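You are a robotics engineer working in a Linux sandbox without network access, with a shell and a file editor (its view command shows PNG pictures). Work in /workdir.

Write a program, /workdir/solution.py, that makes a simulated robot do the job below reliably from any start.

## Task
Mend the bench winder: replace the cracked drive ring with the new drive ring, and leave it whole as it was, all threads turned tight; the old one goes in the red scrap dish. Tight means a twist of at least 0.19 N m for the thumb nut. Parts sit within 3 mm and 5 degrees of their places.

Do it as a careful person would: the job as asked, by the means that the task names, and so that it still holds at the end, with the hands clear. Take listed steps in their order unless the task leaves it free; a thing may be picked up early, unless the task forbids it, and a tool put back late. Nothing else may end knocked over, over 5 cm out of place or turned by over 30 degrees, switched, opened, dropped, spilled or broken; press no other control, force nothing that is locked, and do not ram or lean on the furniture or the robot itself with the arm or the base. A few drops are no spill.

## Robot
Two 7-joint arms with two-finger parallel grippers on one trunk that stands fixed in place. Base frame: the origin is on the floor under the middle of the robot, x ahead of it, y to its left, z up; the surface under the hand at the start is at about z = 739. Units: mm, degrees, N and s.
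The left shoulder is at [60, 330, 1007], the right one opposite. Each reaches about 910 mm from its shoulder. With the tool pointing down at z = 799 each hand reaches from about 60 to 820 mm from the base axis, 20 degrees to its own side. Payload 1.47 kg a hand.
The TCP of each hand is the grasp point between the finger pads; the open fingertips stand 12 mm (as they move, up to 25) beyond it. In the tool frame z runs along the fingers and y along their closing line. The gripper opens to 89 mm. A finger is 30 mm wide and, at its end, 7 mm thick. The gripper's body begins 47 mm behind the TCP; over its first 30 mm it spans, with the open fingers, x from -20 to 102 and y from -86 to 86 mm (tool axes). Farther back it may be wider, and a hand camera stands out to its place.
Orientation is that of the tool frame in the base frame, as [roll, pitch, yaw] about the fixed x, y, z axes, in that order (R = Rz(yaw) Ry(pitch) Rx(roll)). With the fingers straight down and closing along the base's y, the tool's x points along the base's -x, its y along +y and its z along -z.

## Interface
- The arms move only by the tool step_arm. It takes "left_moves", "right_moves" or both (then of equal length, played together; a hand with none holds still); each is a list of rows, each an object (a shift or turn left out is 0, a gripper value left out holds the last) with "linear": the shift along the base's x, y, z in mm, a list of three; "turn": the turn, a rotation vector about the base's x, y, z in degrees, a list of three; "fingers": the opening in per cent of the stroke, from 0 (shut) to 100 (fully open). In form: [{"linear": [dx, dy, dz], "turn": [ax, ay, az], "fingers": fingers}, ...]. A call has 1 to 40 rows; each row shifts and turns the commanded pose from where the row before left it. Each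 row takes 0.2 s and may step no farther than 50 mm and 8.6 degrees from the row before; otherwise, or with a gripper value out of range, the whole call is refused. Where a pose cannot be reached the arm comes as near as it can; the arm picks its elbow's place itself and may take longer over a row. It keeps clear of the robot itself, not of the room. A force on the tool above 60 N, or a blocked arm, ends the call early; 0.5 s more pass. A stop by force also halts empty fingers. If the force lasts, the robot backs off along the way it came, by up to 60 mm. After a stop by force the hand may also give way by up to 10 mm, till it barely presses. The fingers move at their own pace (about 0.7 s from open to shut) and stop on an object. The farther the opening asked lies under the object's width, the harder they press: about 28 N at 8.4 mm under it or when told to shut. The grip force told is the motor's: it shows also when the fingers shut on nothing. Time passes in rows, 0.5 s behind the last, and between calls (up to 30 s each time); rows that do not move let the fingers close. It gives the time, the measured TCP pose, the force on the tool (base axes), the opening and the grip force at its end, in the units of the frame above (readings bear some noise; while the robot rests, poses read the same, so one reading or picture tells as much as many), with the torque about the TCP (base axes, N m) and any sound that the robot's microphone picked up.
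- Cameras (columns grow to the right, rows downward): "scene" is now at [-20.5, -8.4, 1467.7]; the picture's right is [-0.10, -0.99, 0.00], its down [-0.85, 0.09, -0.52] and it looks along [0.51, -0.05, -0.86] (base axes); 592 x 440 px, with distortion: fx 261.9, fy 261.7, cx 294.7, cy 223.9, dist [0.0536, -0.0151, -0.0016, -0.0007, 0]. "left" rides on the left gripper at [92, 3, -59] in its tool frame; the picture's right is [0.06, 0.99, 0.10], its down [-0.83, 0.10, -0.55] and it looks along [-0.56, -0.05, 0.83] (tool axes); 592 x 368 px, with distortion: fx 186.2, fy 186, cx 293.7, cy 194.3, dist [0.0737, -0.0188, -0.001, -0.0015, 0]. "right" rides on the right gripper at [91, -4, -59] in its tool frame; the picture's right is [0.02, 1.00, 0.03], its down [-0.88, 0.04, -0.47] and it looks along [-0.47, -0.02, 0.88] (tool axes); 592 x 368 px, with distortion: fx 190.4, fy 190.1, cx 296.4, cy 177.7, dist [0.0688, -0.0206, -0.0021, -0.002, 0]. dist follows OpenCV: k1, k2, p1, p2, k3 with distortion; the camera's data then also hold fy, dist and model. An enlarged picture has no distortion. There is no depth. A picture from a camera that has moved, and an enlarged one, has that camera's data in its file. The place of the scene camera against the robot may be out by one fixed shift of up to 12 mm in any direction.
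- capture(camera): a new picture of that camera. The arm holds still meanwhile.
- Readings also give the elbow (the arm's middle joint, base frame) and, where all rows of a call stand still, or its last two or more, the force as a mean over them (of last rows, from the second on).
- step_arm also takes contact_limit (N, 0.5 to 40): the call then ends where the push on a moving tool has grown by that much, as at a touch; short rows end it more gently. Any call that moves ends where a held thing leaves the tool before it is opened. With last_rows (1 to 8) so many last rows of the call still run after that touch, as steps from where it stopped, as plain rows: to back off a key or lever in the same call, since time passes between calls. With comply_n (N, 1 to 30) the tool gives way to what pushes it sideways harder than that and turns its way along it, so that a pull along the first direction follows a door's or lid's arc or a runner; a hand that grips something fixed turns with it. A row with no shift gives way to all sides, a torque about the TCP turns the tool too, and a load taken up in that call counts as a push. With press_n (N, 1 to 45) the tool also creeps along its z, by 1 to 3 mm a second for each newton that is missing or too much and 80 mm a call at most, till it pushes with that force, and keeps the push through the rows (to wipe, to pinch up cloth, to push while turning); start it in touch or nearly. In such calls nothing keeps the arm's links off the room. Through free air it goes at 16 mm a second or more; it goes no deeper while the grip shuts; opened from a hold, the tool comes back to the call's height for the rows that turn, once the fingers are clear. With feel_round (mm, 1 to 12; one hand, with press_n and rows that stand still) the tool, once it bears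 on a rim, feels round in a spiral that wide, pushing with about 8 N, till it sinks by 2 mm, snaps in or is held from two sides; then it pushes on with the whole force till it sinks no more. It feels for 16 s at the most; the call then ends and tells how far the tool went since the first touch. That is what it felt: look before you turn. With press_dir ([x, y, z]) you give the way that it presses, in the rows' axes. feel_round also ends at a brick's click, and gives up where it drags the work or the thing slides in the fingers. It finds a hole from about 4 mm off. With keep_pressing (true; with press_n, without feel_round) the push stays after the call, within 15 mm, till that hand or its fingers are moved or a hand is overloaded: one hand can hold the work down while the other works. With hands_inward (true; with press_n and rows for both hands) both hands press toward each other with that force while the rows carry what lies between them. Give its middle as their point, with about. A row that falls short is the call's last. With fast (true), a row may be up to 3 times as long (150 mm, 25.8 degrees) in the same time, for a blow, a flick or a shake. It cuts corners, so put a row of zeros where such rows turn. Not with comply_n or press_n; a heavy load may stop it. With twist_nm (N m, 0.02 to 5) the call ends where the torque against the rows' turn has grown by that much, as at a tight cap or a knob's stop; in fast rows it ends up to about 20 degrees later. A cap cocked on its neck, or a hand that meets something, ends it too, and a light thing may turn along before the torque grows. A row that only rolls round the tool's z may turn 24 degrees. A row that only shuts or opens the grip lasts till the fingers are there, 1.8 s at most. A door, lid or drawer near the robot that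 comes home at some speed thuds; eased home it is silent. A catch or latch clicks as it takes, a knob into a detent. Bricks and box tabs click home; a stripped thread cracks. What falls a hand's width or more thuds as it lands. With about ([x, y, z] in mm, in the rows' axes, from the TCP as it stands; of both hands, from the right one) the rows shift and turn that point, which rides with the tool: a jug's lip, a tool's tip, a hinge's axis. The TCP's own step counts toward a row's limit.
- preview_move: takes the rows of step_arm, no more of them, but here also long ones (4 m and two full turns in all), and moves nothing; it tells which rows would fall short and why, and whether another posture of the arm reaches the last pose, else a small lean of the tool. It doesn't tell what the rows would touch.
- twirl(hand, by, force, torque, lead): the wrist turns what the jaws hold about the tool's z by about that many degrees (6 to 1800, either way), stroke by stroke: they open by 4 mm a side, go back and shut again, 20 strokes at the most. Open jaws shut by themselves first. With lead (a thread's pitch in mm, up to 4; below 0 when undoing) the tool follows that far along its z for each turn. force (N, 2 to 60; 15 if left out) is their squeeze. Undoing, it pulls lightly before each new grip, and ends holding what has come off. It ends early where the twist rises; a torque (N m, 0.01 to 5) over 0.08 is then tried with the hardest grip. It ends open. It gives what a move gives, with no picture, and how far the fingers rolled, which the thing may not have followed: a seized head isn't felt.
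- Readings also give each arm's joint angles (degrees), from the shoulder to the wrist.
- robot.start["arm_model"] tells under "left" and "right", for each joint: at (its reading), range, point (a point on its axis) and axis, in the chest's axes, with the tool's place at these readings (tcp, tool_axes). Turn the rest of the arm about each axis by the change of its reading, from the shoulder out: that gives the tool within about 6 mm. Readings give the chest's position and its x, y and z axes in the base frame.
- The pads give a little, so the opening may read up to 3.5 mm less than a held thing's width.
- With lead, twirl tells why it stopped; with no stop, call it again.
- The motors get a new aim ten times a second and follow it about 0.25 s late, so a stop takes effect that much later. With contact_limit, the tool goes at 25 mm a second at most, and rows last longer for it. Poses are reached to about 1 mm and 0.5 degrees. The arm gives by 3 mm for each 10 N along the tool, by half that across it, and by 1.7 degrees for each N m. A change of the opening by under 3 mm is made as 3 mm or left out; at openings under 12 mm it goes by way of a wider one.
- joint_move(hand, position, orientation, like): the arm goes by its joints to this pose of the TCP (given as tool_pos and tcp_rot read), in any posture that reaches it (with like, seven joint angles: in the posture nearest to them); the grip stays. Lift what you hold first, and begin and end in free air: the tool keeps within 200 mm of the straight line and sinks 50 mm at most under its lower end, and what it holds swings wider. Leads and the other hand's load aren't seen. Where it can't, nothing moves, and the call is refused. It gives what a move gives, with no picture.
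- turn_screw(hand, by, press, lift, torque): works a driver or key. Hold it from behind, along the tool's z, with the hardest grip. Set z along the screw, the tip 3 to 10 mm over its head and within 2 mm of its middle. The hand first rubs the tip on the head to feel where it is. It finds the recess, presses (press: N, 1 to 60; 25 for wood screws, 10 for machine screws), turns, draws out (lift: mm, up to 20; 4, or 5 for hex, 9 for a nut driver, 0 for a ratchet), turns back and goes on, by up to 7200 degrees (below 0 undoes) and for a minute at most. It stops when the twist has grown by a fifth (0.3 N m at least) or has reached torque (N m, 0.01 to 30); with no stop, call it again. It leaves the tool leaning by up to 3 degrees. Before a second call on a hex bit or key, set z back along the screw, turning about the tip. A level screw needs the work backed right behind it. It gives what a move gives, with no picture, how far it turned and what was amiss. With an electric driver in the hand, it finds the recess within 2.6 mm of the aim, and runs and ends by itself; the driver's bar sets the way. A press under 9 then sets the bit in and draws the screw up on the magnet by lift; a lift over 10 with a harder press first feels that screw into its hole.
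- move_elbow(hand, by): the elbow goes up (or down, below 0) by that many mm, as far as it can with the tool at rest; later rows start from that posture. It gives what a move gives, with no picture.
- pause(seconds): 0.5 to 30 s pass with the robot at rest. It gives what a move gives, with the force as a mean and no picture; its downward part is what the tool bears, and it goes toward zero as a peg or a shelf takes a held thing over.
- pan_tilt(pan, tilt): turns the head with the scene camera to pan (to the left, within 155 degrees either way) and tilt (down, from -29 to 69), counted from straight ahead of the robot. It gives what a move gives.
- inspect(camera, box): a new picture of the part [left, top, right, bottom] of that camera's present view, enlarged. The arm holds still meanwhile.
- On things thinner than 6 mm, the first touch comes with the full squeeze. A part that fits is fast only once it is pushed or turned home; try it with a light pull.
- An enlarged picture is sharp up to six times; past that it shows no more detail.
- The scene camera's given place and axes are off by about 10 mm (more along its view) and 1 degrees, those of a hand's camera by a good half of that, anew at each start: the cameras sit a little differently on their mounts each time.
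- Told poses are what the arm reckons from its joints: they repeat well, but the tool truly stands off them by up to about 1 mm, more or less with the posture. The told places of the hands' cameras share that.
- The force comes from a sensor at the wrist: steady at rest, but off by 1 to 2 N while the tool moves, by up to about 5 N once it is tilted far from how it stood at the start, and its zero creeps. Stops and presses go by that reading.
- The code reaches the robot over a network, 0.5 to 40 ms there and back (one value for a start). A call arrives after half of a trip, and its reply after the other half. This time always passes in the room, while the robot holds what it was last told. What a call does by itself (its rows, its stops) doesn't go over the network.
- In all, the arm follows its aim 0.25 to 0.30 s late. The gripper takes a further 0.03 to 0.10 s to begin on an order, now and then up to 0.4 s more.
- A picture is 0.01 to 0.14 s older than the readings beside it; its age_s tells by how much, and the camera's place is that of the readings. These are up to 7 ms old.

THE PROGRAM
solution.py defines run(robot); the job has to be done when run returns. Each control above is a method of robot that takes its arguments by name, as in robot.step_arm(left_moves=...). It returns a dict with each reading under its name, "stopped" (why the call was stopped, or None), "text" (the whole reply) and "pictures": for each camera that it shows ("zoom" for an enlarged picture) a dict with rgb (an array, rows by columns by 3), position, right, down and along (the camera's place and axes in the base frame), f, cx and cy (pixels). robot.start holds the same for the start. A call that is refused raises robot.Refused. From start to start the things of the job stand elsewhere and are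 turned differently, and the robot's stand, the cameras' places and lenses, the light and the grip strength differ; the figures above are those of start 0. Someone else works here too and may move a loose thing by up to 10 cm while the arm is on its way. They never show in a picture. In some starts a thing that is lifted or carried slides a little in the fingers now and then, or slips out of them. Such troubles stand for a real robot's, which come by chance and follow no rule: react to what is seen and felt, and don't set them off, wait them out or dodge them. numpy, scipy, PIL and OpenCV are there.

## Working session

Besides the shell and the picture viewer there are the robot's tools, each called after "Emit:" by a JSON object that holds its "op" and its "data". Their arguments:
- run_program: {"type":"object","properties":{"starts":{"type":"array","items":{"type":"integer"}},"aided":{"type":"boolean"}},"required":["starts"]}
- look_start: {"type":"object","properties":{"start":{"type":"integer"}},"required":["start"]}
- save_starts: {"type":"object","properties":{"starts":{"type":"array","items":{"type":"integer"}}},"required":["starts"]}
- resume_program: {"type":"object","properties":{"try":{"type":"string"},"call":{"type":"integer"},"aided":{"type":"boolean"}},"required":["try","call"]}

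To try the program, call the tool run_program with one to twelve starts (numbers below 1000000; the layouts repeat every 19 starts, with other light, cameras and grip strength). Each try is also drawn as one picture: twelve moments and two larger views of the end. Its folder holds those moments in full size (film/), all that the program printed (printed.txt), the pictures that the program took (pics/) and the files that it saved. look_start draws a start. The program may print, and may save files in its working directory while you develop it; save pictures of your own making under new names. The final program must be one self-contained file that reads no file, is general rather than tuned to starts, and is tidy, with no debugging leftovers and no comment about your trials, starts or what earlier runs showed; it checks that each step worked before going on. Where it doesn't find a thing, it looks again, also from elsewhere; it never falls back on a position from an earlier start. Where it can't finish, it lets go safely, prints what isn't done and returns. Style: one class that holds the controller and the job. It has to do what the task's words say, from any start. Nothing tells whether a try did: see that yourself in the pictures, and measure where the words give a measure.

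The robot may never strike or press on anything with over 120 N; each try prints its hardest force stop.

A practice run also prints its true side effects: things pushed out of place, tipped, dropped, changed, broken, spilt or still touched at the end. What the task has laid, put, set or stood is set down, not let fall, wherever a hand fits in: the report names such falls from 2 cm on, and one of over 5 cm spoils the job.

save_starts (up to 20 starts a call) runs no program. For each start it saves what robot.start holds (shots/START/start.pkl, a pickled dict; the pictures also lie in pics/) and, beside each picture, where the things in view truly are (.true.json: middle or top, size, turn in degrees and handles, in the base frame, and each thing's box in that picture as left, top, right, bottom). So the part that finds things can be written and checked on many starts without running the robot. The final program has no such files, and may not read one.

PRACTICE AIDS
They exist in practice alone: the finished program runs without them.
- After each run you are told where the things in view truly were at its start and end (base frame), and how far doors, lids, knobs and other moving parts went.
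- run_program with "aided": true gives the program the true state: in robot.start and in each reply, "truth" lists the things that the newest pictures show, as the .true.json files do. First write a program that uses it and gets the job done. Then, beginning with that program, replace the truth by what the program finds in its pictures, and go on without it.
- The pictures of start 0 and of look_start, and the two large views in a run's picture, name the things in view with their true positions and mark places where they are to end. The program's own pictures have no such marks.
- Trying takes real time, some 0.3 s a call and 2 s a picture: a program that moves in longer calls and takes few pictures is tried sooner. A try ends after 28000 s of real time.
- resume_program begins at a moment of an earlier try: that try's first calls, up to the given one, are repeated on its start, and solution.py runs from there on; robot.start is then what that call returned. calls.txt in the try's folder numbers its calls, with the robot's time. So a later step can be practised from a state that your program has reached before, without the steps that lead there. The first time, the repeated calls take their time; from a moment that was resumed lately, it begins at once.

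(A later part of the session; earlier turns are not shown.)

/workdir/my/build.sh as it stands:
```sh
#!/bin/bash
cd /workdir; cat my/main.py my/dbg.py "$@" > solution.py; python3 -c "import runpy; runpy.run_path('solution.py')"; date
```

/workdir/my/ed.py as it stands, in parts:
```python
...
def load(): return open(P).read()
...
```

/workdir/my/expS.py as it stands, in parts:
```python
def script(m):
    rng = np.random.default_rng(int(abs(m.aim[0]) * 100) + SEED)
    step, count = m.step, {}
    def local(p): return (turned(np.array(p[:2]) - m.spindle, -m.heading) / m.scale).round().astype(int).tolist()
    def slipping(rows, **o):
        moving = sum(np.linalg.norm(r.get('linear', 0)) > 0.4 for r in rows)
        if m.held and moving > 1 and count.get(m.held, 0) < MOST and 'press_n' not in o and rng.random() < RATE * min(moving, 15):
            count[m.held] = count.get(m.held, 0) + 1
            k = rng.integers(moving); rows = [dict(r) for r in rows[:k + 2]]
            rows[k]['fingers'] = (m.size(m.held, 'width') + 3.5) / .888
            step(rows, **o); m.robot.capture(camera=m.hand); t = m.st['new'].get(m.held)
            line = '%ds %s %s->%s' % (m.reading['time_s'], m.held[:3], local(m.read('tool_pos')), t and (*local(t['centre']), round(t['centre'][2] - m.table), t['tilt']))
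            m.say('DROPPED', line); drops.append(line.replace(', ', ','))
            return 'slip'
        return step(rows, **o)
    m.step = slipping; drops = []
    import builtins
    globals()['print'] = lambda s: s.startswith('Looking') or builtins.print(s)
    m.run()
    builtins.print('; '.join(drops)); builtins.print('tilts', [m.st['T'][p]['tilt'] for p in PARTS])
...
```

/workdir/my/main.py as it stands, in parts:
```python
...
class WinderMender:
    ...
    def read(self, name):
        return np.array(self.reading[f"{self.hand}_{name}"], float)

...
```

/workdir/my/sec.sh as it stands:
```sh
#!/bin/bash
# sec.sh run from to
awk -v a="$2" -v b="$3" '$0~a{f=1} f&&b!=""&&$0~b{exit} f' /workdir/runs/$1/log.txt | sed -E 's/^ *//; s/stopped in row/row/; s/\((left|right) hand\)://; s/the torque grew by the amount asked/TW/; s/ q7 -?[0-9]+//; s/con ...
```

Emit:
{"op": "run_program", "data": {"starts": [0,2,4,7,9,12,13,16], "aided": true}}

```text
start 0: the program crashed; ended at 0 s after 0 calls; force stops 0; side effects: none; picture: runs/024_start0/film.png
truly, at the start (base frame, mm): new drive ring middle [389.0, 197.0, 746.0], turned 134.0 degrees; clamp collar middle [466.0, 86.0, 808.0], turned -88.0 degrees; thumb nut middle [466.0, 86.0, 820.0], turned -88.0 degrees; cracked drive ring middle [466.0, 86.0, 795.0], turned -88.0 degrees; red scrap dish top [430.0, -136.0, 743.0], turned -105.0 degrees; scrap dish middle [430.0, -136.0, 754.0], turned -105.0 degrees; leaflet middle [714.0, 138.0, 867.0], turned -80.0 degrees; bust section middle [440.0, -330.0, 757.0], turned -127.0 degrees; waist section middle [551.0, -349.0, 760.0], turned -151.0 degrees
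truly, at the end (base frame, mm): new drive ring middle [389.0, 197.0, 746.0], turned 134.0 degrees; clamp collar middle [466.0, 86.0, 808.0], turned -88.0 degrees; thumb nut middle [466.0, 86.0, 820.0], turned -88.0 degrees; cracked drive ring middle [466.0, 86.0, 795.0], turned -88.0 degrees; red scrap dish top [430.0, -136.0, 743.0], turned -105.0 degrees; scrap dish middle [430.0, -136.0, 754.0], turned -105.0 degrees; leaflet middle [714.0, 138.0, 867.0], turned -80.0 degrees; bust section middle [440.0, -330.0, 757.0], turned -127.0 degrees; waist section middle [551.0, -349.0, 760.0], turned -151.0 degrees
Traceback (most recent call last):
  File "solution.py", line 1512, in run
    try: script(m)
         ~~~~~~^^^
  File "solution.py", line 1541, in script
    m.run()
    ~~~~~^^
  File "solution.py", line 1442, in run
    steps[0][1]()
    ~~~~~~~~~~~^^
  File "solution.py", line 1486, in w
    if not leaf: say('>' + name, *[_f(x) for x in a])
                 ~~~^^^^^^^^^^^^^^^^^^^^^^^^^^^^^^^^^
  File "solution.py", line 1465, in say
    def say(*a): print('  ' * st['d'] + ' '.join(map(str, a)), file=log, flush=True)
                 ~~~~~^^^^^^^^^^^^^^^^^^^^^^^^^^^^^^^^^^^^^^^^^^^^^^^^^^^^^^^^^^^^^^
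TypeError: script.<locals>.<lambda>() got an unexpected keyword argument 'file'

During handling of the above exception, another exception occurred:

Traceback (most recent call last):
  File "solution.py", line 1514, in run
    pickle.dump(m.st['views'], open('views.pkl', 'wb')); m.say('cpu', time.process_time() - t)
                                                         ~~~~~^^^^^^^^^^^^^^^^^^^^^^^^^^^^^^^^
  File "solution.py", line 1465, in say
    def say(*a): print('  ' * st['d'] + ' '.join(map(str, a)), file=log, flush=True)
                 ~~~~~^^^^^^^^^^^^^^^^^^^^^^^^^^^^^^^^^^^^^^^^^^^^^^^^^^^^^^^^^^^^^^
TypeError: script.<locals>.<lambda>() got an unexpected keyword argument 'file'

start 2: the program crashed; ended at 0 s after 0 calls; force stops 0; side effects: none; picture: runs/024_start2/film.png
truly, at the start (base frame, mm): new drive ring middle [606.0, 169.0, 755.0], turned -79.0 degrees; clamp collar middle [695.0, 62.0, 811.0], turned -93.0 degrees; thumb nut middle [695.0, 62.0, 822.0], turned -93.0 degrees; cracked drive ring middle [695.0, 62.0, 800.0], turned -93.0 degrees; red scrap dish top [642.0, -167.0, 753.0], turned -93.0 degrees
truly, at the end (base frame, mm): new drive ring middle [606.0, 169.0, 755.0], turned -79.0 degrees; clamp collar middle [695.0, 62.0, 811.0], turned -93.0 degrees; thumb nut middle [695.0, 62.0, 822.0], turned -93.0 degrees; cracked drive ring middle [695.0, 62.0, 800.0], turned -93.0 degrees; red scrap dish top [642.0, -167.0, 753.0], turned -93.0 degrees
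Traceback (most recent call last):
  File "solution.py", line 1512, in run
    try: script(m)
         ~~~~~~^^^
  File "solution.py", line 1541, in script
    m.run()
    ~~~~~^^
  File "solution.py", line 1442, in run
    steps[0][1]()
    ~~~~~~~~~~~^^
  File "solution.py", line 1486, in w
    if not leaf: say('>' + name, *[_f(x) for x in a])
                 ~~~^^^^^^^^^^^^^^^^^^^^^^^^^^^^^^^^^
  File "solution.py", line 1465, in say
    def say(*a): print('  ' * st['d'] + ' '.join(map(str, a)), file=log, flush=True)
                 ~~~~~^^^^^^^^^^^^^^^^^^^^^^^^^^^^^^^^^^^^^^^^^^^^^^^^^^^^^^^^^^^^^^
TypeError: script.<locals>.<lambda>() got an unexpected keyword argument 'file'

During handling of the above exception, another exception occurred:

Traceback (most recent call last):
  File "solution.py", line 1514, in run
    pickle.dump(m.st['views'], open('views.pkl', 'wb')); m.say('cpu', time.process_time() - t)
                                                         ~~~~~^^^^^^^^^^^^^^^^^^^^^^^^^^^^^^^^
  File "solution.py", line 1465, in say
    def say(*a): print('  ' * st['d'] + ' '.join(map(str, a)), file=log, flush=True)
                 ~~~~~^^^^^^^^^^^^^^^^^^^^^^^^^^^^^^^^^^^^^^^^^^^^^^^^^^^^^^^^^^^^^^
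TypeError: script.<locals>.<lambda>() got an unexpected keyword argument 'file'

start 4: the program crashed; ended at 0 s after 0 calls; force stops 0; side effects: none; picture: runs/024_start4/film.png
truly, at the start (base frame, mm): new drive ring middle [411.0, 247.0, 746.0], turned -22.0 degrees; clamp collar middle [465.0, 72.0, 804.0], turned -91.0 degrees; thumb nut middle [465.0, 72.0, 815.0], turned -91.0 degrees; cracked drive ring middle [465.0, 72.0, 793.0], turned -91.0 degrees; red scrap dish top [393.0, -163.0, 744.0], turned -103.0 degrees; scrap dish middle [393.0, -163.0, 754.0], turned -103.0 degrees; bust section middle [388.0, -327.0, 758.0], turned -95.0 degrees; leaflet middle [697.0, 169.0, 873.0], turned -91.0 degrees; waist section middle [591.0, -317.0, 763.0], turned -61.0 degrees; hip section middle [425.0, -466.0, 764.0], turned -137.0 degrees
truly, at the end (base frame, mm): new drive ring middle [411.0, 247.0, 746.0], turned -22.0 degrees; clamp collar middle [465.0, 72.0, 804.0], turned -91.0 degrees; thumb nut middle [465.0, 72.0, 815.0], turned -91.0 degrees; cracked drive ring middle [465.0, 72.0, 793.0], turned -91.0 degrees; red scrap dish top [393.0, -163.0, 744.0], turned -103.0 degrees; scrap dish middle [393.0, -163.0, 754.0], turned -103.0 degrees; bust section middle [388.0, -327.0, 758.0], turned -95.0 degrees; leaflet middle [697.0, 169.0, 873.0], turned -91.0 degrees; waist section middle [591.0, -317.0, 763.0], turned -61.0 degrees; hip section middle [425.0, -466.0, 764.0], turned -137.0 degrees
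Traceback (most recent call last):
  File "solution.py", line 1512, in run
    try: script(m)
         ~~~~~~^^^
  File "solution.py", line 1541, in script
    m.run()
    ~~~~~^^
  File "solution.py", line 1442, in run
    steps[0][1]()
    ~~~~~~~~~~~^^
  File "solution.py", line 1486, in w
    if not leaf: say('>' + name, *[_f(x) for x in a])
                 ~~~^^^^^^^^^^^^^^^^^^^^^^^^^^^^^^^^^
  File "solution.py", line 1465, in say
    def say(*a): print('  ' * st['d'] + ' '.join(map(str, a)), file=log, flush=True)
                 ~~~~~^^^^^^^^^^^^^^^^^^^^^^^^^^^^^^^^^^^^^^^^^^^^^^^^^^^^^^^^^^^^^^
TypeError: script.<locals>.<lambda>() got an unexpected keyword argument 'file'

During handling of the above exception, another exception occurred:

Traceback (most recent call last):
  File "solution.py", line 1514, in run
    pickle.dump(m.st['views'], open('views.pkl', 'wb')); m.say('cpu', time.process_time() - t)
                                                         ~~~~~^^^^^^^^^^^^^^^^^^^^^^^^^^^^^^^^
  File "solution.py", line 1465, in say
    def say(*a): print('  ' * st['d'] + ' '.join(map(str, a)), file=log, flush=True)
                 ~~~~~^^^^^^^^^^^^^^^^^^^^^^^^^^^^^^^^^^^^^^^^^^^^^^^^^^^^^^^^^^^^^^
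TypeError: script.<locals>.<lambda>() got an unexpected keyword argument 'file'

start 7: the program crashed; ended at 0 s after 0 calls; force stops 0; side effects: none; picture: runs/024_start7/film.png
truly, at the start (base frame, mm): new drive ring middle [471.0, 340.0, 750.0], turned 128.0 degrees; clamp collar middle [380.0, 88.0, 811.0], turned -92.0 degrees; thumb nut middle [380.0, 88.0, 823.0], turned -92.0 degrees; cracked drive ring middle [380.0, 88.0, 799.0], turned -92.0 degrees; red scrap dish top [333.0, -138.0, 748.0], turned -89.0 degrees; leaflet middle [594.0, -22.0, 869.0], turned -94.0 degrees; scrap dish middle [333.0, -138.0, 759.0], turned -89.0 degrees; waist section middle [436.0, -325.0, 766.0], turned -96.0 degrees; bust section middle [327.0, -313.0, 763.0], turned -96.0 degrees
truly, at the end (base frame, mm): new drive ring middle [471.0, 340.0, 750.0], turned 128.0 degrees; clamp collar middle [380.0, 88.0, 811.0], turned -92.0 degrees; thumb nut middle [380.0, 88.0, 823.0], turned -92.0 degrees; cracked drive ring middle [380.0, 88.0, 799.0], turned -92.0 degrees; red scrap dish top [333.0, -138.0, 748.0], turned -89.0 degrees; leaflet middle [594.0, -22.0, 869.0], turned -94.0 degrees; scrap dish middle [333.0, -138.0, 759.0], turned -89.0 degrees; waist section middle [436.0, -325.0, 766.0], turned -96.0 degrees; bust section middle [327.0, -313.0, 763.0], turned -96.0 degrees
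Traceback (most recent call last):
  File "solution.py", line 1512, in run
    try: script(m)
         ~~~~~~^^^
  File "solution.py", line 1541, in script
    m.run()
    ~~~~~^^
  File "solution.py", line 1442, in run
    steps[0][1]()
    ~~~~~~~~~~~^^
  File "solution.py", line 1486, in w
    if not leaf: say('>' + name, *[_f(x) for x in a])
                 ~~~^^^^^^^^^^^^^^^^^^^^^^^^^^^^^^^^^
  File "solution.py", line 1465, in say
    def say(*a): print('  ' * st['d'] + ' '.join(map(str, a)), file=log, flush=True)
                 ~~~~~^^^^^^^^^^^^^^^^^^^^^^^^^^^^^^^^^^^^^^^^^^^^^^^^^^^^^^^^^^^^^^
TypeError: script.<locals>.<lambda>() got an unexpected keyword argument 'file'

During handling of the above exception, another exception occurred:

Traceback (most recent call last):
  File "solution.py", line 1514, in run
    pickle.dump(m.st['views'], open('views.pkl', 'wb')); m.say('cpu', time.process_time() - t)
                                                         ~~~~~^^^^^^^^^^^^^^^^^^^^^^^^^^^^^^^^
  File "solution.py", line 1465, in say
    def say(*a): print('  ' * st['d'] + ' '.join(map(str, a)), file=log, flush=True)
                 ~~~~~^^^^^^^^^^^^^^^^^^^^^^^^^^^^^^^^^^^^^^^^^^^^^^^^^^^^^^^^^^^^^^
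TypeError: script.<locals>.<lambda>() got an unexpected keyword argument 'file'

start 9: the program crashed; ended at 0 s after 0 calls; force stops 0; side effects: none; picture: runs/024_start9/film.png
truly, at the start (base frame, mm): new drive ring middle [364.0, 333.0, 754.0], turned -141.0 degrees; clamp collar middle [353.0, 90.0, 816.0], turned -89.0 degrees; thumb nut middle [353.0, 90.0, 828.0], turned -89.0 degrees; cracked drive ring middle [353.0, 90.0, 804.0], turned -89.0 degrees; red scrap dish top [320.0, -169.0, 751.0], turned -89.0 degrees; leaflet middle [610.0, 80.0, 873.0], turned -79.0 degrees; scrap dish middle [320.0, -169.0, 760.0], turned -89.0 degrees; waist section middle [479.0, -311.0, 770.0], turned -139.0 degrees; bust section middle [354.0, -343.0, 765.0], turned -121.0 degrees
truly, at the end (base frame, mm): new drive ring middle [364.0, 333.0, 754.0], turned -141.0 degrees; clamp collar middle [353.0, 90.0, 816.0], turned -89.0 degrees; thumb nut middle [353.0, 90.0, 828.0], turned -89.0 degrees; cracked drive ring middle [353.0, 90.0, 804.0], turned -89.0 degrees; red scrap dish top [320.0, -169.0, 751.0], turned -89.0 degrees; leaflet middle [610.0, 80.0, 873.0], turned -79.0 degrees; scrap dish middle [320.0, -169.0, 760.0], turned -89.0 degrees; waist section middle [479.0, -311.0, 770.0], turned -139.0 degrees; bust section middle [354.0, -343.0, 765.0], turned -121.0 degrees
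Traceback (most recent call last):
  File "solution.py", line 1512, in run
    try: script(m)
         ~~~~~~^^^
  File "solution.py", line 1541, in script
    m.run()
    ~~~~~^^
  File "solution.py", line 1442, in run
    steps[0][1]()
    ~~~~~~~~~~~^^
  File "solution.py", line 1486, in w
    if not leaf: say('>' + name, *[_f(x) for x in a])
                 ~~~^^^^^^^^^^^^^^^^^^^^^^^^^^^^^^^^^
  File "solution.py", line 1465, in say
    def say(*a): print('  ' * st['d'] + ' '.join(map(str, a)), file=log, flush=True)
                 ~~~~~^^^^^^^^^^^^^^^^^^^^^^^^^^^^^^^^^^^^^^^^^^^^^^^^^^^^^^^^^^^^^^
TypeError: script.<locals>.<lambda>() got an unexpected keyword argument 'file'

During handling of the above exception, another exception occurred:

Traceback (most recent call last):
  File "solution.py", line 1514, in run
    pickle.dump(m.st['views'], open('views.pkl', 'wb')); m.say('cpu', time.process_time() - t)
                                                         ~~~~~^^^^^^^^^^^^^^^^^^^^^^^^^^^^^^^^
  File "solution.py", line 1465, in say
    def say(*a): print('  ' * st['d'] + ' '.join(map(str, a)), file=log, flush=True)
                 ~~~~~^^^^^^^^^^^^^^^^^^^^^^^^^^^^^^^^^^^^^^^^^^^^^^^^^^^^^^^^^^^^^^
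TypeError: script.<locals>.<lambda>() got an unexpected keyword argument 'file'

start 12: the program crashed; ended at 0 s after 0 calls; force stops 0; side effects: none; picture: runs/024_start12/film.png
truly, at the start (base frame, mm): new drive ring middle [457.0, 183.0, 742.0], turned 84.0 degrees; clamp collar middle [455.0, 58.0, 804.0], turned -84.0 degrees; thumb nut middle [455.0, 58.0, 816.0], turned -84.0 degrees; cracked drive ring middle [455.0, 58.0, 792.0], turned -84.0 degrees; red scrap dish top [439.0, -180.0, 739.0], turned -102.0 degrees; scrap dish middle [439.0, -180.0, 750.0], turned -102.0 degrees; bust section middle [429.0, -338.0, 752.0], turned -85.0 degrees; leaflet middle [731.0, 16.0, 863.0], turned -94.0 degrees; waist section middle [559.0, -409.0, 758.0], turned -45.0 degrees; hip section middle [516.0, -500.0, 756.0], turned -92.0 degrees
truly, at the end (base frame, mm): new drive ring middle [457.0, 183.0, 742.0], turned 84.0 degrees; clamp collar middle [455.0, 58.0, 804.0], turned -84.0 degrees; thumb nut middle [455.0, 58.0, 816.0], turned -84.0 degrees; cracked drive ring middle [455.0, 58.0, 792.0], turned -84.0 degrees; red scrap dish top [439.0, -180.0, 739.0], turned -102.0 degrees; scrap dish middle [439.0, -180.0, 750.0], turned -102.0 degrees; bust section middle [429.0, -338.0, 752.0], turned -85.0 degrees; leaflet middle [731.0, 16.0, 863.0], turned -94.0 degrees; waist section middle [559.0, -409.0, 758.0], turned -45.0 degrees; hip section middle [516.0, -500.0, 756.0], turned -92.0 degrees
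Traceback (most recent call last):
  File "solution.py", line 1512, in run
    try: script(m)
         ~~~~~~^^^
  File "solution.py", line 1541, in script
    m.run()
    ~~~~~^^
  File "solution.py", line 1442, in run
    steps[0][1]()
    ~~~~~~~~~~~^^
  File "solution.py", line 1486, in w
    if not leaf: say('>' + name, *[_f(x) for x in a])
                 ~~~^^^^^^^^^^^^^^^^^^^^^^^^^^^^^^^^^
  File "solution.py", line 1465, in say
    def say(*a): print('  ' * st['d'] + ' '.join(map(str, a)), file=log, flush=True)
                 ~~~~~^^^^^^^^^^^^^^^^^^^^^^^^^^^^^^^^^^^^^^^^^^^^^^^^^^^^^^^^^^^^^^
TypeError: script.<locals>.<lambda>() got an unexpected keyword argument 'file'

During handling of the above exception, another exception occurred:

Traceback (most recent call last):
  File "solution.py", line 1514, in run
    pickle.dump(m.st['views'], open('views.pkl', 'wb')); m.say('cpu', time.process_time() - t)
                                                         ~~~~~^^^^^^^^^^^^^^^^^^^^^^^^^^^^^^^^
  File "solution.py", line 1465, in say
    def say(*a): print('  ' * st['d'] + ' '.join(map(str, a)), file=log, flush=True)
                 ~~~~~^^^^^^^^^^^^^^^^^^^^^^^^^^^^^^^^^^^^^^^^^^^^^^^^^^^^^^^^^^^^^^
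TypeError: script.<locals>.<lambda>() got an unexpected keyword argument 'file'

start 13: the program crashed; ended at 0 s after 0 calls; force stops 0; side effects: none; picture: runs/024_start13/film.png
truly, at the start (base frame, mm): new drive ring middle [305.0, 250.0, 740.0], turned 137.0 degrees; clamp collar middle [423.0, 152.0, 796.0], turned -86.0 degrees; thumb nut middle [423.0, 152.0, 806.0], turned -86.0 degrees; cracked drive ring middle [423.0, 152.0, 784.0], turned -86.0 degrees; red scrap dish top [412.0, -84.0, 738.0], turned -95.0 degrees; leaflet middle [651.0, 181.0, 857.0], turned -65.0 degrees; scrap dish middle [412.0, -84.0, 748.0], turned -95.0 degrees; bust section middle [376.0, -289.0, 752.0], turned -52.0 degrees; waist section middle [487.0, -295.0, 756.0], turned -70.0 degrees
truly, at the end (base frame, mm): new drive ring middle [305.0, 250.0, 740.0], turned 137.0 degrees; clamp collar middle [423.0, 152.0, 796.0], turned -86.0 degrees; thumb nut middle [423.0, 152.0, 806.0], turned -86.0 degrees; cracked drive ring middle [423.0, 152.0, 784.0], turned -86.0 degrees; red scrap dish top [412.0, -84.0, 738.0], turned -95.0 degrees; leaflet middle [651.0, 181.0, 857.0], turned -65.0 degrees; scrap dish middle [412.0, -84.0, 748.0], turned -95.0 degrees; bust section middle [376.0, -289.0, 752.0], turned -52.0 degrees; waist section middle [487.0, -295.0, 756.0], turned -70.0 degrees
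Traceback (most recent call last):
  File "solution.py", line 1512, in run
    try: script(m)
         ~~~~~~^^^
  File "solution.py", line 1541, in script
    m.run()
    ~~~~~^^
  File "solution.py", line 1442, in run
    steps[0][1]()
    ~~~~~~~~~~~^^
  File "solution.py", line 1486, in w
    if not leaf: say('>' + name, *[_f(x) for x in a])
                 ~~~^^^^^^^^^^^^^^^^^^^^^^^^^^^^^^^^^
  File "solution.py", line 1465, in say
    def say(*a): print('  ' * st['d'] + ' '.join(map(str, a)), file=log, flush=True)
                 ~~~~~^^^^^^^^^^^^^^^^^^^^^^^^^^^^^^^^^^^^^^^^^^^^^^^^^^^^^^^^^^^^^^
TypeError: script.<locals>.<lambda>() got an unexpected keyword argument 'file'

During handling of the above exception, another exception occurred:

Traceback (most recent call last):
  File "solution.py", line 1514, in run
    pickle.dump(m.st['views'], open('views.pkl', 'wb')); m.say('cpu', time.process_time() - t)
                                                         ~~~~~^^^^^^^^^^^^^^^^^^^^^^^^^^^^^^^^
  File "solution.py", line 1465, in say
    def say(*a): print('  ' * st['d'] + ' '.join(map(str, a)), file=log, flush=True)
                 ~~~~~^^^^^^^^^^^^^^^^^^^^^^^^^^^^^^^^^^^^^^^^^^^^^^^^^^^^^^^^^^^^^^
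TypeError: script.<locals>.<lambda>() got an unexpected keyword argument 'file'

start 16: the program crashed; ended at 0 s after 0 calls; force stops 0; side effects: none; picture: runs/024_start16/film.png
truly, at the start (base frame, mm): new drive ring middle [476.0, 145.0, 750.0], turned -92.0 degrees; clamp collar middle [425.0, 3.0, 808.0], turned -91.0 degrees; thumb nut middle [425.0, 3.0, 819.0], turned -91.0 degrees; cracked drive ring middle [425.0, 3.0, 796.0], turned -91.0 degrees; red scrap dish top [357.0, -245.0, 748.0], turned -110.0 degrees; scrap dish middle [357.0, -245.0, 758.0], turned -110.0 degrees; leaflet middle [679.0, -132.0, 886.0], turned -93.0 degrees; waist section middle [493.0, -408.0, 767.0], turned -117.0 degrees; bust section middle [403.0, -418.0, 762.0], turned -100.0 degrees; shoulder section middle [493.0, -538.0, 771.0], turned -81.0 degrees
truly, at the end (base frame, mm): new drive ring middle [476.0, 145.0, 750.0], turned -92.0 degrees; clamp collar middle [425.0, 3.0, 808.0], turned -91.0 degrees; thumb nut middle [425.0, 3.0, 819.0], turned -91.0 degrees; cracked drive ring middle [425.0, 3.0, 796.0], turned -91.0 degrees; red scrap dish top [357.0, -245.0, 748.0], turned -110.0 degrees; scrap dish middle [357.0, -245.0, 758.0], turned -110.0 degrees; leaflet middle [679.0, -132.0, 886.0], turned -93.0 degrees; waist section middle [493.0, -408.0, 767.0], turned -117.0 degrees; bust section middle [403.0, -418.0, 762.0], turned -100.0 degrees; shoulder section middle [493.0, -538.0, 771.0], turned -81.0 degrees
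Traceback (most recent call last):
  File "solution.py", line 1512, in run
    try: script(m)
         ~~~~~~^^^
  File "solution.py", line 1541, in script
    m.run()
    ~~~~~^^
  File "solution.py", line 1442, in run
    steps[0][1]()
    ~~~~~~~~~~~^^
  File "solution.py", line 1486, in w
    if not leaf: say('>' + name, *[_f(x) for x in a])
                 ~~~^^^^^^^^^^^^^^^^^^^^^^^^^^^^^^^^^
  File "solution.py", line 1465, in say
    def say(*a): print('  ' * st['d'] + ' '.join(map(str, a)), file=log, flush=True)
                 ~~~~~^^^^^^^^^^^^^^^^^^^^^^^^^^^^^^^^^^^^^^^^^^^^^^^^^^^^^^^^^^^^^^
TypeError: script.<locals>.<lambda>() got an unexpected keyword argument 'file'

During handling of the above exception, another exception occurred:

Traceback (most recent call last):
  File "solution.py", line 1514, in run
    pickle.dump(m.st['views'], open('views.pkl', 'wb')); m.say('cpu', time.process_time() - t)
                                                         ~~~~~^^^^^^^^^^^^^^^^^^^^^^^^^^^^^^^^
  File "solution.py", line 1465, in say
    def say(*a): print('  ' * st['d'] + ' '.join(map(str, a)), file=log, flush=True)
                 ~~~~~^^^^^^^^^^^^^^^^^^^^^^^^^^^^^^^^^^^^^^^^^^^^^^^^^^^^^^^^^^^^^^
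TypeError: script.<locals>.<lambda>() got an unexpected keyword argument 'file'
```

```bash
cd /workdir && sed -i "s/lambda s: s.startswith('Looking') or builtins.print(s)/lambda s, **k: s.startswith('Looking') or builtins.print(s, **k)/" my/expS.py && python3 - <<'E'
p='/workdir/my/dbg.py'; s=open(p).read()
s=s.replace("    try: script(m)\n","    try: script(m)\n    except Exception as e: print('EXC %r %s' % (e, [(f.name, f.lineno) for f in traceback.extract_tb(e.__traceback__) if f.name != 'w'][-7:]))\n")
open(p,'w').write(s)
open('/workdir/my/smoke.py','w').write('''
import runpy,pickle,os
g=runpy.run_path('/workdir/solution.py'); os.chdir('/tmp')
class R:
    start=pickle.load(open('/workdir/shots/0/start.pkl','rb'))
    class Refused(Exception): pass
    def __getattr__(s,n): raise SystemExit('smoke ok: reached '+n)
g['run'](R())
''')
open('/workdir/my/build.sh','w').write('#!/bin/bash\ncd /workdir; cat my/main.py my/dbg.py "$@" > solution.py; python3 my/smoke.py; date\n')
E
my/build.sh my/expS.py
```

```text
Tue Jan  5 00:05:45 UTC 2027smoke ok: reached step_arm
```

Emit:
{"op": "run_program", "data": {"starts": [0,2,4,7,9,12,13,16], "aided": true}}

```text
start 0: the program ran to its end; ended at 402 s after 218 calls; force stops 0; side effects: bw nut on the floor; picture: runs/025_start0/film.png
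truly, at the start (base frame, mm): new drive ring middle [389.0, 197.0, 746.0], turned 134.0 degrees; clamp collar middle [466.0, 86.0, 808.0], turned -88.0 degrees; thumb nut middle [466.0, 86.0, 820.0], turned -88.0 degrees; cracked drive ring middle [466.0, 86.0, 795.0], turned -88.0 degrees; red scrap dish top [430.0, -136.0, 743.0], turned -105.0 degrees; scrap dish middle [430.0, -136.0, 754.0], turned -105.0 degrees; leaflet middle [714.0, 138.0, 867.0], turned -80.0 degrees; bust section middle [440.0, -330.0, 757.0], turned -127.0 degrees; waist section middle [551.0, -349.0, 760.0], turned -151.0 degrees
truly, at the end (base frame, mm): new drive ring middle [389.0, 197.0, 746.0], turned 134.0 degrees; clamp collar middle [466.0, 86.0, 808.0], turned -88.0 degrees; cracked drive ring middle [466.0, 86.0, 796.0], turned -88.0 degrees; red scrap dish top [430.0, -136.0, 743.0], turned -105.0 degrees; hip section middle [415.0, -496.0, 763.0], turned -35.0 degrees
Stopped: the thumb nut was not found. Not done: take off the thumb nut; take off the clamp collar; put the cracked ring in the scrap dish; fit the new ring; refit the clamp collar; refit and tighten the thumb nut; see that the cracked ring is still in the dish.
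200s thu [-11,2]->(-225,16,-264,90)
tilts [0, 0, 0, 0]

start 2: the program ran to its end; ended at 850 s after 526 calls; force stops 0; side effects: none; picture: runs/025_start2/film.png
truly, at the start (base frame, mm): new drive ring middle [606.0, 169.0, 755.0], turned -79.0 degrees; clamp collar middle [695.0, 62.0, 811.0], turned -93.0 degrees; thumb nut middle [695.0, 62.0, 822.0], turned -93.0 degrees; cracked drive ring middle [695.0, 62.0, 800.0], turned -93.0 degrees; red scrap dish top [642.0, -167.0, 753.0], turned -93.0 degrees
truly, at the end (base frame, mm): new drive ring middle [695.0, 62.0, 800.0], turned -86.0 degrees; clamp collar middle [696.0, 62.0, 811.0], turned -100.0 degrees; thumb nut middle [695.0, 62.0, 822.0], turned 176.0 degrees; cracked drive ring middle [644.0, -168.0, 760.0], turned -35.0 degrees; red scrap dish top [643.0, -167.0, 753.0], turned -93.0 degrees; hip section middle [546.0, -500.0, 772.0], turned -76.0 degrees
The thumb nut took a twist of 0.27 N m.
The winder is mended.
247s thu [-92,22]->(-92,22,5,0); 270s thu [-92,23]->(-92,23,5,0); 317s cla [-12,128]->(-12,128,4,0); 362s cra [-101,-48]->(-113,-64,5,0); 465s cra [-96,-96]->(-96,-96,5,0); 520s new [0,-1]->(-86,104,5,0); 550s new [0,0]->(-1,0,50,0)
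tilts [0, 0, 0, 0]

start 4: the program ran to its end; ended at 661 s after 436 calls; force stops 0; side effects: none; picture: runs/025_start4/film.png
truly, at the start (base frame, mm): new drive ring middle [411.0, 247.0, 746.0], turned -22.0 degrees; clamp collar middle [465.0, 72.0, 804.0], turned -91.0 degrees; thumb nut middle [465.0, 72.0, 815.0], turned -91.0 degrees; cracked drive ring middle [465.0, 72.0, 793.0], turned -91.0 degrees; red scrap dish top [393.0, -163.0, 744.0], turned -103.0 degrees; scrap dish middle [393.0, -163.0, 754.0], turned -103.0 degrees; bust section middle [388.0, -327.0, 758.0], turned -95.0 degrees; leaflet middle [697.0, 169.0, 873.0], turned -91.0 degrees; waist section middle [591.0, -317.0, 763.0], turned -61.0 degrees; hip section middle [425.0, -466.0, 764.0], turned -137.0 degrees
truly, at the end (base frame, mm): new drive ring middle [465.0, 73.0, 793.0], turned 31.0 degrees; clamp collar middle [464.0, 72.0, 804.0], turned -95.0 degrees; thumb nut middle [465.0, 72.0, 815.0], turned 33.0 degrees; cracked drive ring middle [393.0, -163.0, 750.0], turned -107.0 degrees; red scrap dish top [393.0, -163.0, 744.0], turned -103.0 degrees; hip section middle [425.0, -466.0, 764.0], turned -137.0 degrees; shoulder section middle [501.0, -526.0, 767.0], turned -52.0 degrees; bust section middle [388.0, -327.0, 758.0], turned -95.0 degrees
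The thumb nut took a twist of 0.30 N m.
The winder is mended.
210s thu [-64,101]->(-65,101,6,0); 232s thu [-65,101]->(-66,101,6,0); 294s cra [0,0]->(0,0,53,0); 315s cra [-67,-246]->(-67,-247,10,0); 362s new [-13,40]->(-27,32,41,0)
tilts [0, 0, 0, 0]

start 7: the program ran to its end; ended at 698 s after 424 calls; force stops 0; side effects: none; picture: runs/025_start7/film.png
truly, at the start (base frame, mm): new drive ring middle [471.0, 340.0, 750.0], turned 128.0 degrees; clamp collar middle [380.0, 88.0, 811.0], turned -92.0 degrees; thumb nut middle [380.0, 88.0, 823.0], turned -92.0 degrees; cracked drive ring middle [380.0, 88.0, 799.0], turned -92.0 degrees; red scrap dish top [333.0, -138.0, 748.0], turned -89.0 degrees; leaflet middle [594.0, -22.0, 869.0], turned -94.0 degrees; scrap dish middle [333.0, -138.0, 759.0], turned -89.0 degrees; waist section middle [436.0, -325.0, 766.0], turned -96.0 degrees; bust section middle [327.0, -313.0, 763.0], turned -96.0 degrees
truly, at the end (base frame, mm): new drive ring middle [380.0, 88.0, 799.0], turned 147.0 degrees; clamp collar middle [380.0, 88.0, 811.0], turned -97.0 degrees; thumb nut middle [380.0, 88.0, 823.0], turned 97.0 degrees; cracked drive ring middle [335.0, -138.0, 755.0], turned -92.0 degrees; red scrap dish top [333.0, -138.0, 748.0], turned -89.0 degrees; hip section middle [278.0, -429.0, 765.0], turned -78.0 degrees; shoulder section middle [428.0, -500.0, 773.0], turned -88.0 degrees; cast iron foot middle [449.0, -678.0, 761.0], turned -116.0 degrees; bust section middle [327.0, -313.0, 763.0], turned -96.0 degrees; waist section middle [436.0, -325.0, 766.0], turned -96.0 degrees
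The thumb nut took a twist of 0.28 N m.
The winder is mended.
271s cla [-90,16]->(-90,16,5,0); 293s cla [-90,16]->(-93,14,5,0); 451s thu [-25,50]->(-6,151,6,0); 480s thu [-5,151]->(-6,151,6,0)
tilts [0, 0, 0, 0]

start 9: the program ran to its end; ended at 687 s after 377 calls; force stops 0; side effects: none; picture: runs/025_start9/film.png
truly, at the start (base frame, mm): new drive ring middle [364.0, 333.0, 754.0], turned -141.0 degrees; clamp collar middle [353.0, 90.0, 816.0], turned -89.0 degrees; thumb nut middle [353.0, 90.0, 828.0], turned -89.0 degrees; cracked drive ring middle [353.0, 90.0, 804.0], turned -89.0 degrees; red scrap dish top [320.0, -169.0, 751.0], turned -89.0 degrees; leaflet middle [610.0, 80.0, 873.0], turned -79.0 degrees; scrap dish middle [320.0, -169.0, 760.0], turned -89.0 degrees; waist section middle [479.0, -311.0, 770.0], turned -139.0 degrees; bust section middle [354.0, -343.0, 765.0], turned -121.0 degrees
truly, at the end (base frame, mm): new drive ring middle [353.0, 90.0, 804.0], turned -118.0 degrees; clamp collar middle [352.0, 90.0, 816.0], turned -89.0 degrees; thumb nut middle [353.0, 90.0, 829.0], turned 120.0 degrees; cracked drive ring middle [321.0, -168.0, 757.0], turned -89.0 degrees; red scrap dish top [320.0, -169.0, 751.0], turned -89.0 degrees; hip section middle [342.0, -525.0, 768.0], turned -104.0 degrees; shoulder section middle [418.0, -442.0, 775.0], turned -99.0 degrees; cast iron foot middle [479.0, -596.0, 763.0], turned -105.0 degrees; bust section middle [354.0, -343.0, 765.0], turned -121.0 degrees
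The thumb nut took a twist of 0.31 N m.
The winder is mended.
218s thu [-23,71]->(-24,139,6,180); 340s new [15,232]->(15,232,7,0); 425s thu [-62,113]->(-60,121,6,180)
tilts [0, 0, 0, 0]

start 12: the program ran to its end; ended at 732 s after 461 calls; force stops 0; side effects: none; picture: runs/025_start12/film.png
truly, at the start (base frame, mm): new drive ring middle [457.0, 183.0, 742.0], turned 84.0 degrees; clamp collar middle [455.0, 58.0, 804.0], turned -84.0 degrees; thumb nut middle [455.0, 58.0, 816.0], turned -84.0 degrees; cracked drive ring middle [455.0, 58.0, 792.0], turned -84.0 degrees; red scrap dish top [439.0, -180.0, 739.0], turned -102.0 degrees; scrap dish middle [439.0, -180.0, 750.0], turned -102.0 degrees; bust section middle [429.0, -338.0, 752.0], turned -85.0 degrees; leaflet middle [731.0, 16.0, 863.0], turned -94.0 degrees; waist section middle [559.0, -409.0, 758.0], turned -45.0 degrees; hip section middle [516.0, -500.0, 756.0], turned -92.0 degrees
truly, at the end (base frame, mm): new drive ring middle [455.0, 57.0, 792.0], turned 78.0 degrees; clamp collar middle [455.0, 58.0, 804.0], turned -78.0 degrees; thumb nut middle [455.0, 58.0, 816.0], turned 152.0 degrees; cracked drive ring middle [440.0, -181.0, 746.0], turned -136.0 degrees; red scrap dish top [439.0, -181.0, 739.0], turned -102.0 degrees; hip section middle [516.0, -500.0, 756.0], turned -92.0 degrees; bust section middle [429.0, -338.0, 752.0], turned -85.0 degrees
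The thumb nut took a twist of 0.29 N m.
The winder is mended.
235s thu [-7,12]->(-10,46,44,0); 288s thu [-61,103]->(-57,68,6,0); 343s cla [-97,39]->(-98,38,6,0); 363s cla [-96,40]->(-97,39,6,0); 406s cra [-29,-164]->(-37,-231,11,0); 439s cra [-39,-226]->(-40,-226,11,0); 495s new [0,0]->(-1,0,73,1)
tilts [0, 0, 0, 0]

start 13: the program ran to its end; ended at 675 s after 384 calls; force stops 0; side effects: none; picture: runs/025_start13/film.png
truly, at the start (base frame, mm): new drive ring middle [305.0, 250.0, 740.0], turned 137.0 degrees; clamp collar middle [423.0, 152.0, 796.0], turned -86.0 degrees; thumb nut middle [423.0, 152.0, 806.0], turned -86.0 degrees; cracked drive ring middle [423.0, 152.0, 784.0], turned -86.0 degrees; red scrap dish top [412.0, -84.0, 738.0], turned -95.0 degrees; leaflet middle [651.0, 181.0, 857.0], turned -65.0 degrees; scrap dish middle [412.0, -84.0, 748.0], turned -95.0 degrees; bust section middle [376.0, -289.0, 752.0], turned -52.0 degrees; waist section middle [487.0, -295.0, 756.0], turned -70.0 degrees
truly, at the end (base frame, mm): new drive ring middle [423.0, 152.0, 784.0], turned 173.0 degrees; clamp collar middle [423.0, 152.0, 796.0], turned -86.0 degrees; thumb nut middle [423.0, 152.0, 806.0], turned 67.0 degrees; cracked drive ring middle [414.0, -85.0, 744.0], turned -87.0 degrees; red scrap dish top [412.0, -84.0, 738.0], turned -95.0 degrees; hip section middle [399.0, -476.0, 756.0], turned -108.0 degrees
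The thumb nut took a twist of 0.28 N m.
The winder is mended.
214s thu [-31,100]->(-33,101,6,0); 241s thu [-32,101]->(-55,59,6,0); 293s cla [0,0]->(-1,-1,63,0); 314s cla [-93,27]->(-95,27,6,0); 331s cra [0,0]->(-1,0,51,0); 341s cra [0,0]->(-1,-1,51,0)
tilts [0, 0, 0, 0]

start 16: the program ran to its end; ended at 902 s after 519 calls; force stops 0; side effects: none; picture: runs/025_start16/film.png
truly, at the start (base frame, mm): new drive ring middle [476.0, 145.0, 750.0], turned -92.0 degrees; clamp collar middle [425.0, 3.0, 808.0], turned -91.0 degrees; thumb nut middle [425.0, 3.0, 819.0], turned -91.0 degrees; cracked drive ring middle [425.0, 3.0, 796.0], turned -91.0 degrees; red scrap dish top [357.0, -245.0, 748.0], turned -110.0 degrees; scrap dish middle [357.0, -245.0, 758.0], turned -110.0 degrees; leaflet middle [679.0, -132.0, 886.0], turned -93.0 degrees; waist section middle [493.0, -408.0, 767.0], turned -117.0 degrees; bust section middle [403.0, -418.0, 762.0], turned -100.0 degrees; shoulder section middle [493.0, -538.0, 771.0], turned -81.0 degrees
truly, at the end (base frame, mm): new drive ring middle [425.0, 3.0, 796.0], turned -93.0 degrees; clamp collar middle [425.0, 3.0, 808.0], turned 104.0 degrees; thumb nut middle [425.0, 3.0, 819.0], turned 142.0 degrees; cracked drive ring middle [359.0, -247.0, 755.0], turned 16.0 degrees; red scrap dish top [360.0, -248.0, 748.0], turned -108.0 degrees; hip section middle [351.0, -598.0, 767.0], turned -104.0 degrees; bust section middle [403.0, -418.0, 762.0], turned -100.0 degrees; shoulder section middle [493.0, -538.0, 771.0], turned -81.0 degrees; cast iron foot middle [485.0, -704.0, 759.0], turned -138.0 degrees; waist section middle [493.0, -408.0, 767.0], turned -117.0 degrees
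The thumb nut took a twist of 0.29 N m.
The winder is mended.
227s thu [-43,110]->(-43,109,6,0); 241s thu [-43,109]->(-43,111,6,0); 275s cla [0,-1]->(0,0,64,0); 329s cra [-70,-252]->(-63,-224,11,0); 543s cla [-94,40]->None
tilts [0, 0, 0, 0]
```

```bash
cd /workdir && cat > my/stat.sh <<'E'
#!/bin/bash
for d in /workdir/runs/$1_*; do l=$d/log.txt; echo "$(basename $d) pickF $(grep -c '<pick False' $l) drag $(grep -c '>drag_clear' $l) chg $(grep -c '>changes' $l) round $(grep -c '>look_all_round' $l) holdF $(grep -c '<check_hold False' $l) setF $(grep -c '<set_down False' $l) slideF $(grep -c '<slide_on False' $l) feel $(grep -c 'feel_round' $l) reach $(grep -c 'out of reach' $l) spinN $(grep -c '<see_on_spindle None' $l) nips $(grep -c '>nip_nut' $l) calF $(grep -c '<calibrate_on_nut False' $l)"; done
E
chmod +x my/stat.sh; my/stat.sh 025; my/sec.sh 025_start16 "DROPPED 329" ">fit " 200 | sed -E -f my/f.sed | grep -v "^pic\|<see_face\|^>see_lying\|look_down\|see_dish\|best_grip" | awk '/>pick/{f=1} f' | head -48 | cut -c1-150
```

```text
025_start0 pickF 0 drag 0 chg 1 round 6 holdF 0 setF 0 slideF 0 feel 0 reach 13 spinN 2 nips 0 calF 0
025_start12 pickF 0 drag 0 chg 0 round 0 holdF 0 setF 0 slideF 0 feel 1 reach 0 spinN 2 nips 1 calF 0
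025_start13 pickF 1 drag 0 chg 0 round 0 holdF 0 setF 0 slideF 0 feel 2 reach 0 spinN 0 nips 1 calF 0
025_start16 pickF 2 drag 0 chg 1 round 3 holdF 0 setF 0 slideF 0 feel 1 reach 0 spinN 0 nips 1 calF 0
025_start2 pickF 1 drag 0 chg 0 round 0 holdF 0 setF 0 slideF 0 feel 2 reach 0 spinN 5 nips 1 calF 0
025_start4 pickF 0 drag 0 chg 0 round 0 holdF 0 setF 0 slideF 0 feel 1 reach 0 spinN 1 nips 2 calF 0
025_start7 pickF 0 drag 0 chg 0 round 0 holdF 0 setF 0 slideF 0 feel 0 reach 0 spinN 0 nips 1 calF 0
025_start9 pickF 0 drag 0 chg 0 round 1 holdF 0 setF 0 slideF 0 feel 0 reach 0 spinN 0 nips 1 calF 0
>pick cracked drive ring
>plan_grip cracked drive ring
<plan_grip (76.8,-2,2.6,52.1) 
>straddle cracked drive ring 76.8 -2 52.1
.#243 l 364.3 -213.8 873.1 | -103.3 F -0.5 -0.1 0.7 gap 51.9 0.0
.#244 l 364.4 -213.1 809.3 | -103.4 F -0.6 0.4 0.8 gap 51.9 0.0 cl=5.0
.#245 l 365.1 -213.8 787.4 | -103.4 F -0.1 0.6 3.7 gap 51.9 0.3 cl=5.0
<straddle True 
.#246 l 364.1 -215.4 789.3 | -103.4 F -1.4 -0.5 6.4 gap 30.4 0.7
.#247 l 363.7 -215.1 789.1 | -103.4 F -0.3 0.5 0.7 gap 51.9 0.0
<pick False 
>locate cracked drive ring
>look_all_round cracked drive ring [ 365.15 -211.4 771.83]
.#248 l 364.5 -213.4 872.7 | -103.4 F -0.4 -0.2 0.2 gap 51.9 0.1
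.#249 l 298.4 -192.1 872.7 | 164.5 F -0.8 0.1 0.2 gap 88.8 0.1
.#251 l 346.0 -278.5 872.2 | -105.5 F -0.4 0.0 0.1 gap 88.8 0.0
.#253 l 432.5 -229.8 872.2 | -15.7 F -0.4 -0.1 0.0 gap 88.8 0.1
.#255 l 384.0 -144.5 872.4 | 74.5 F -0.6 0.0 0.3 gap 88.8 0.1
DISC (0.715,[ 369.09 -213.32 753.68],[-0.03 -0.01 1. ]) cpu 10.0
<look_all_round ([ 369.09 -213.32 759.88],[-0.03 -0.01 1. ]) TRUE [369.0, -213.0] top 760.9 tilt 0
<locate [ 369.09 -213.32 759.88] 
>in_dish [ 369.09 -213.32 759.88]
>find_dish
.#257 l 354.2 -246.6 922.3 | -179.9 F -0.5 0.5 0.6 gap 88.8 0.0
<in_dish True 
>fetch cracked drive ring [ 360.88 -248.6 ]
>pick cracked drive ring
>plan_grip cracked drive ring
<plan_grip (252.0,0,-0.461,46.1) 
>straddle cracked drive ring 252.0 0 46.1
.#259 l 367.6 -214.2 873.0 | 72.2 F -0.2 0.3 0.3 gap 46.3 0.0
.#260 l 367.4 -213.7 797.4 | 72.2 F -0.4 -0.1 0.6 gap 46.3 0.0 cl=5.0
<see_lying ([ 368.62 -214.52 759.88],[0. 0. 1.]) TRUE [369.0, -213.0] top 760.9 tilt 0
.#262 l 367.5 -214.9 797.3 | 72.1 F -0.5 -0.1 0.5 gap 46.3 0.0 cl=6.0
.#263 l 367.9 -214.9 773.6 | 72.2 F -0.5 -0.1 0.1 gap 46.3 0.1 cl=5.0
<straddle True 
.#264 l 367.9 -214.9 773.8 | 72.2 F -0.5 -0.1 0.6 gap 39.6 23.6
.#265 l 367.7 -214.8 873.3 | 72.2 F -0.4 0.1 0.4 gap 39.6 23.6
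<pick True 
<fetch True 
>put_in_dish
>find_dish
.#266 l 360.4 -247.7 873.9 | -179.7 F -1.0 0.1 -0.7 gap 39.6 23.7
>set_down [ 360.3 -247.83 747.79]
>check_hold
<check_hold True TRUE [359.0, -247.0] top 861.2 tilt 0 hold [ -0.02 0.13 -13.92] top [ 360.38 -247.57 859.98]
.#269 l 360.0 -247.8 873.4 | 180.0 F -0.5 0.0 -0.2 gap 39.6 23.3
.#270 l 360.3 -247.3 813.6 | 180.0 F -0.6 0.2 -0.2 gap 39.6 23.7
```

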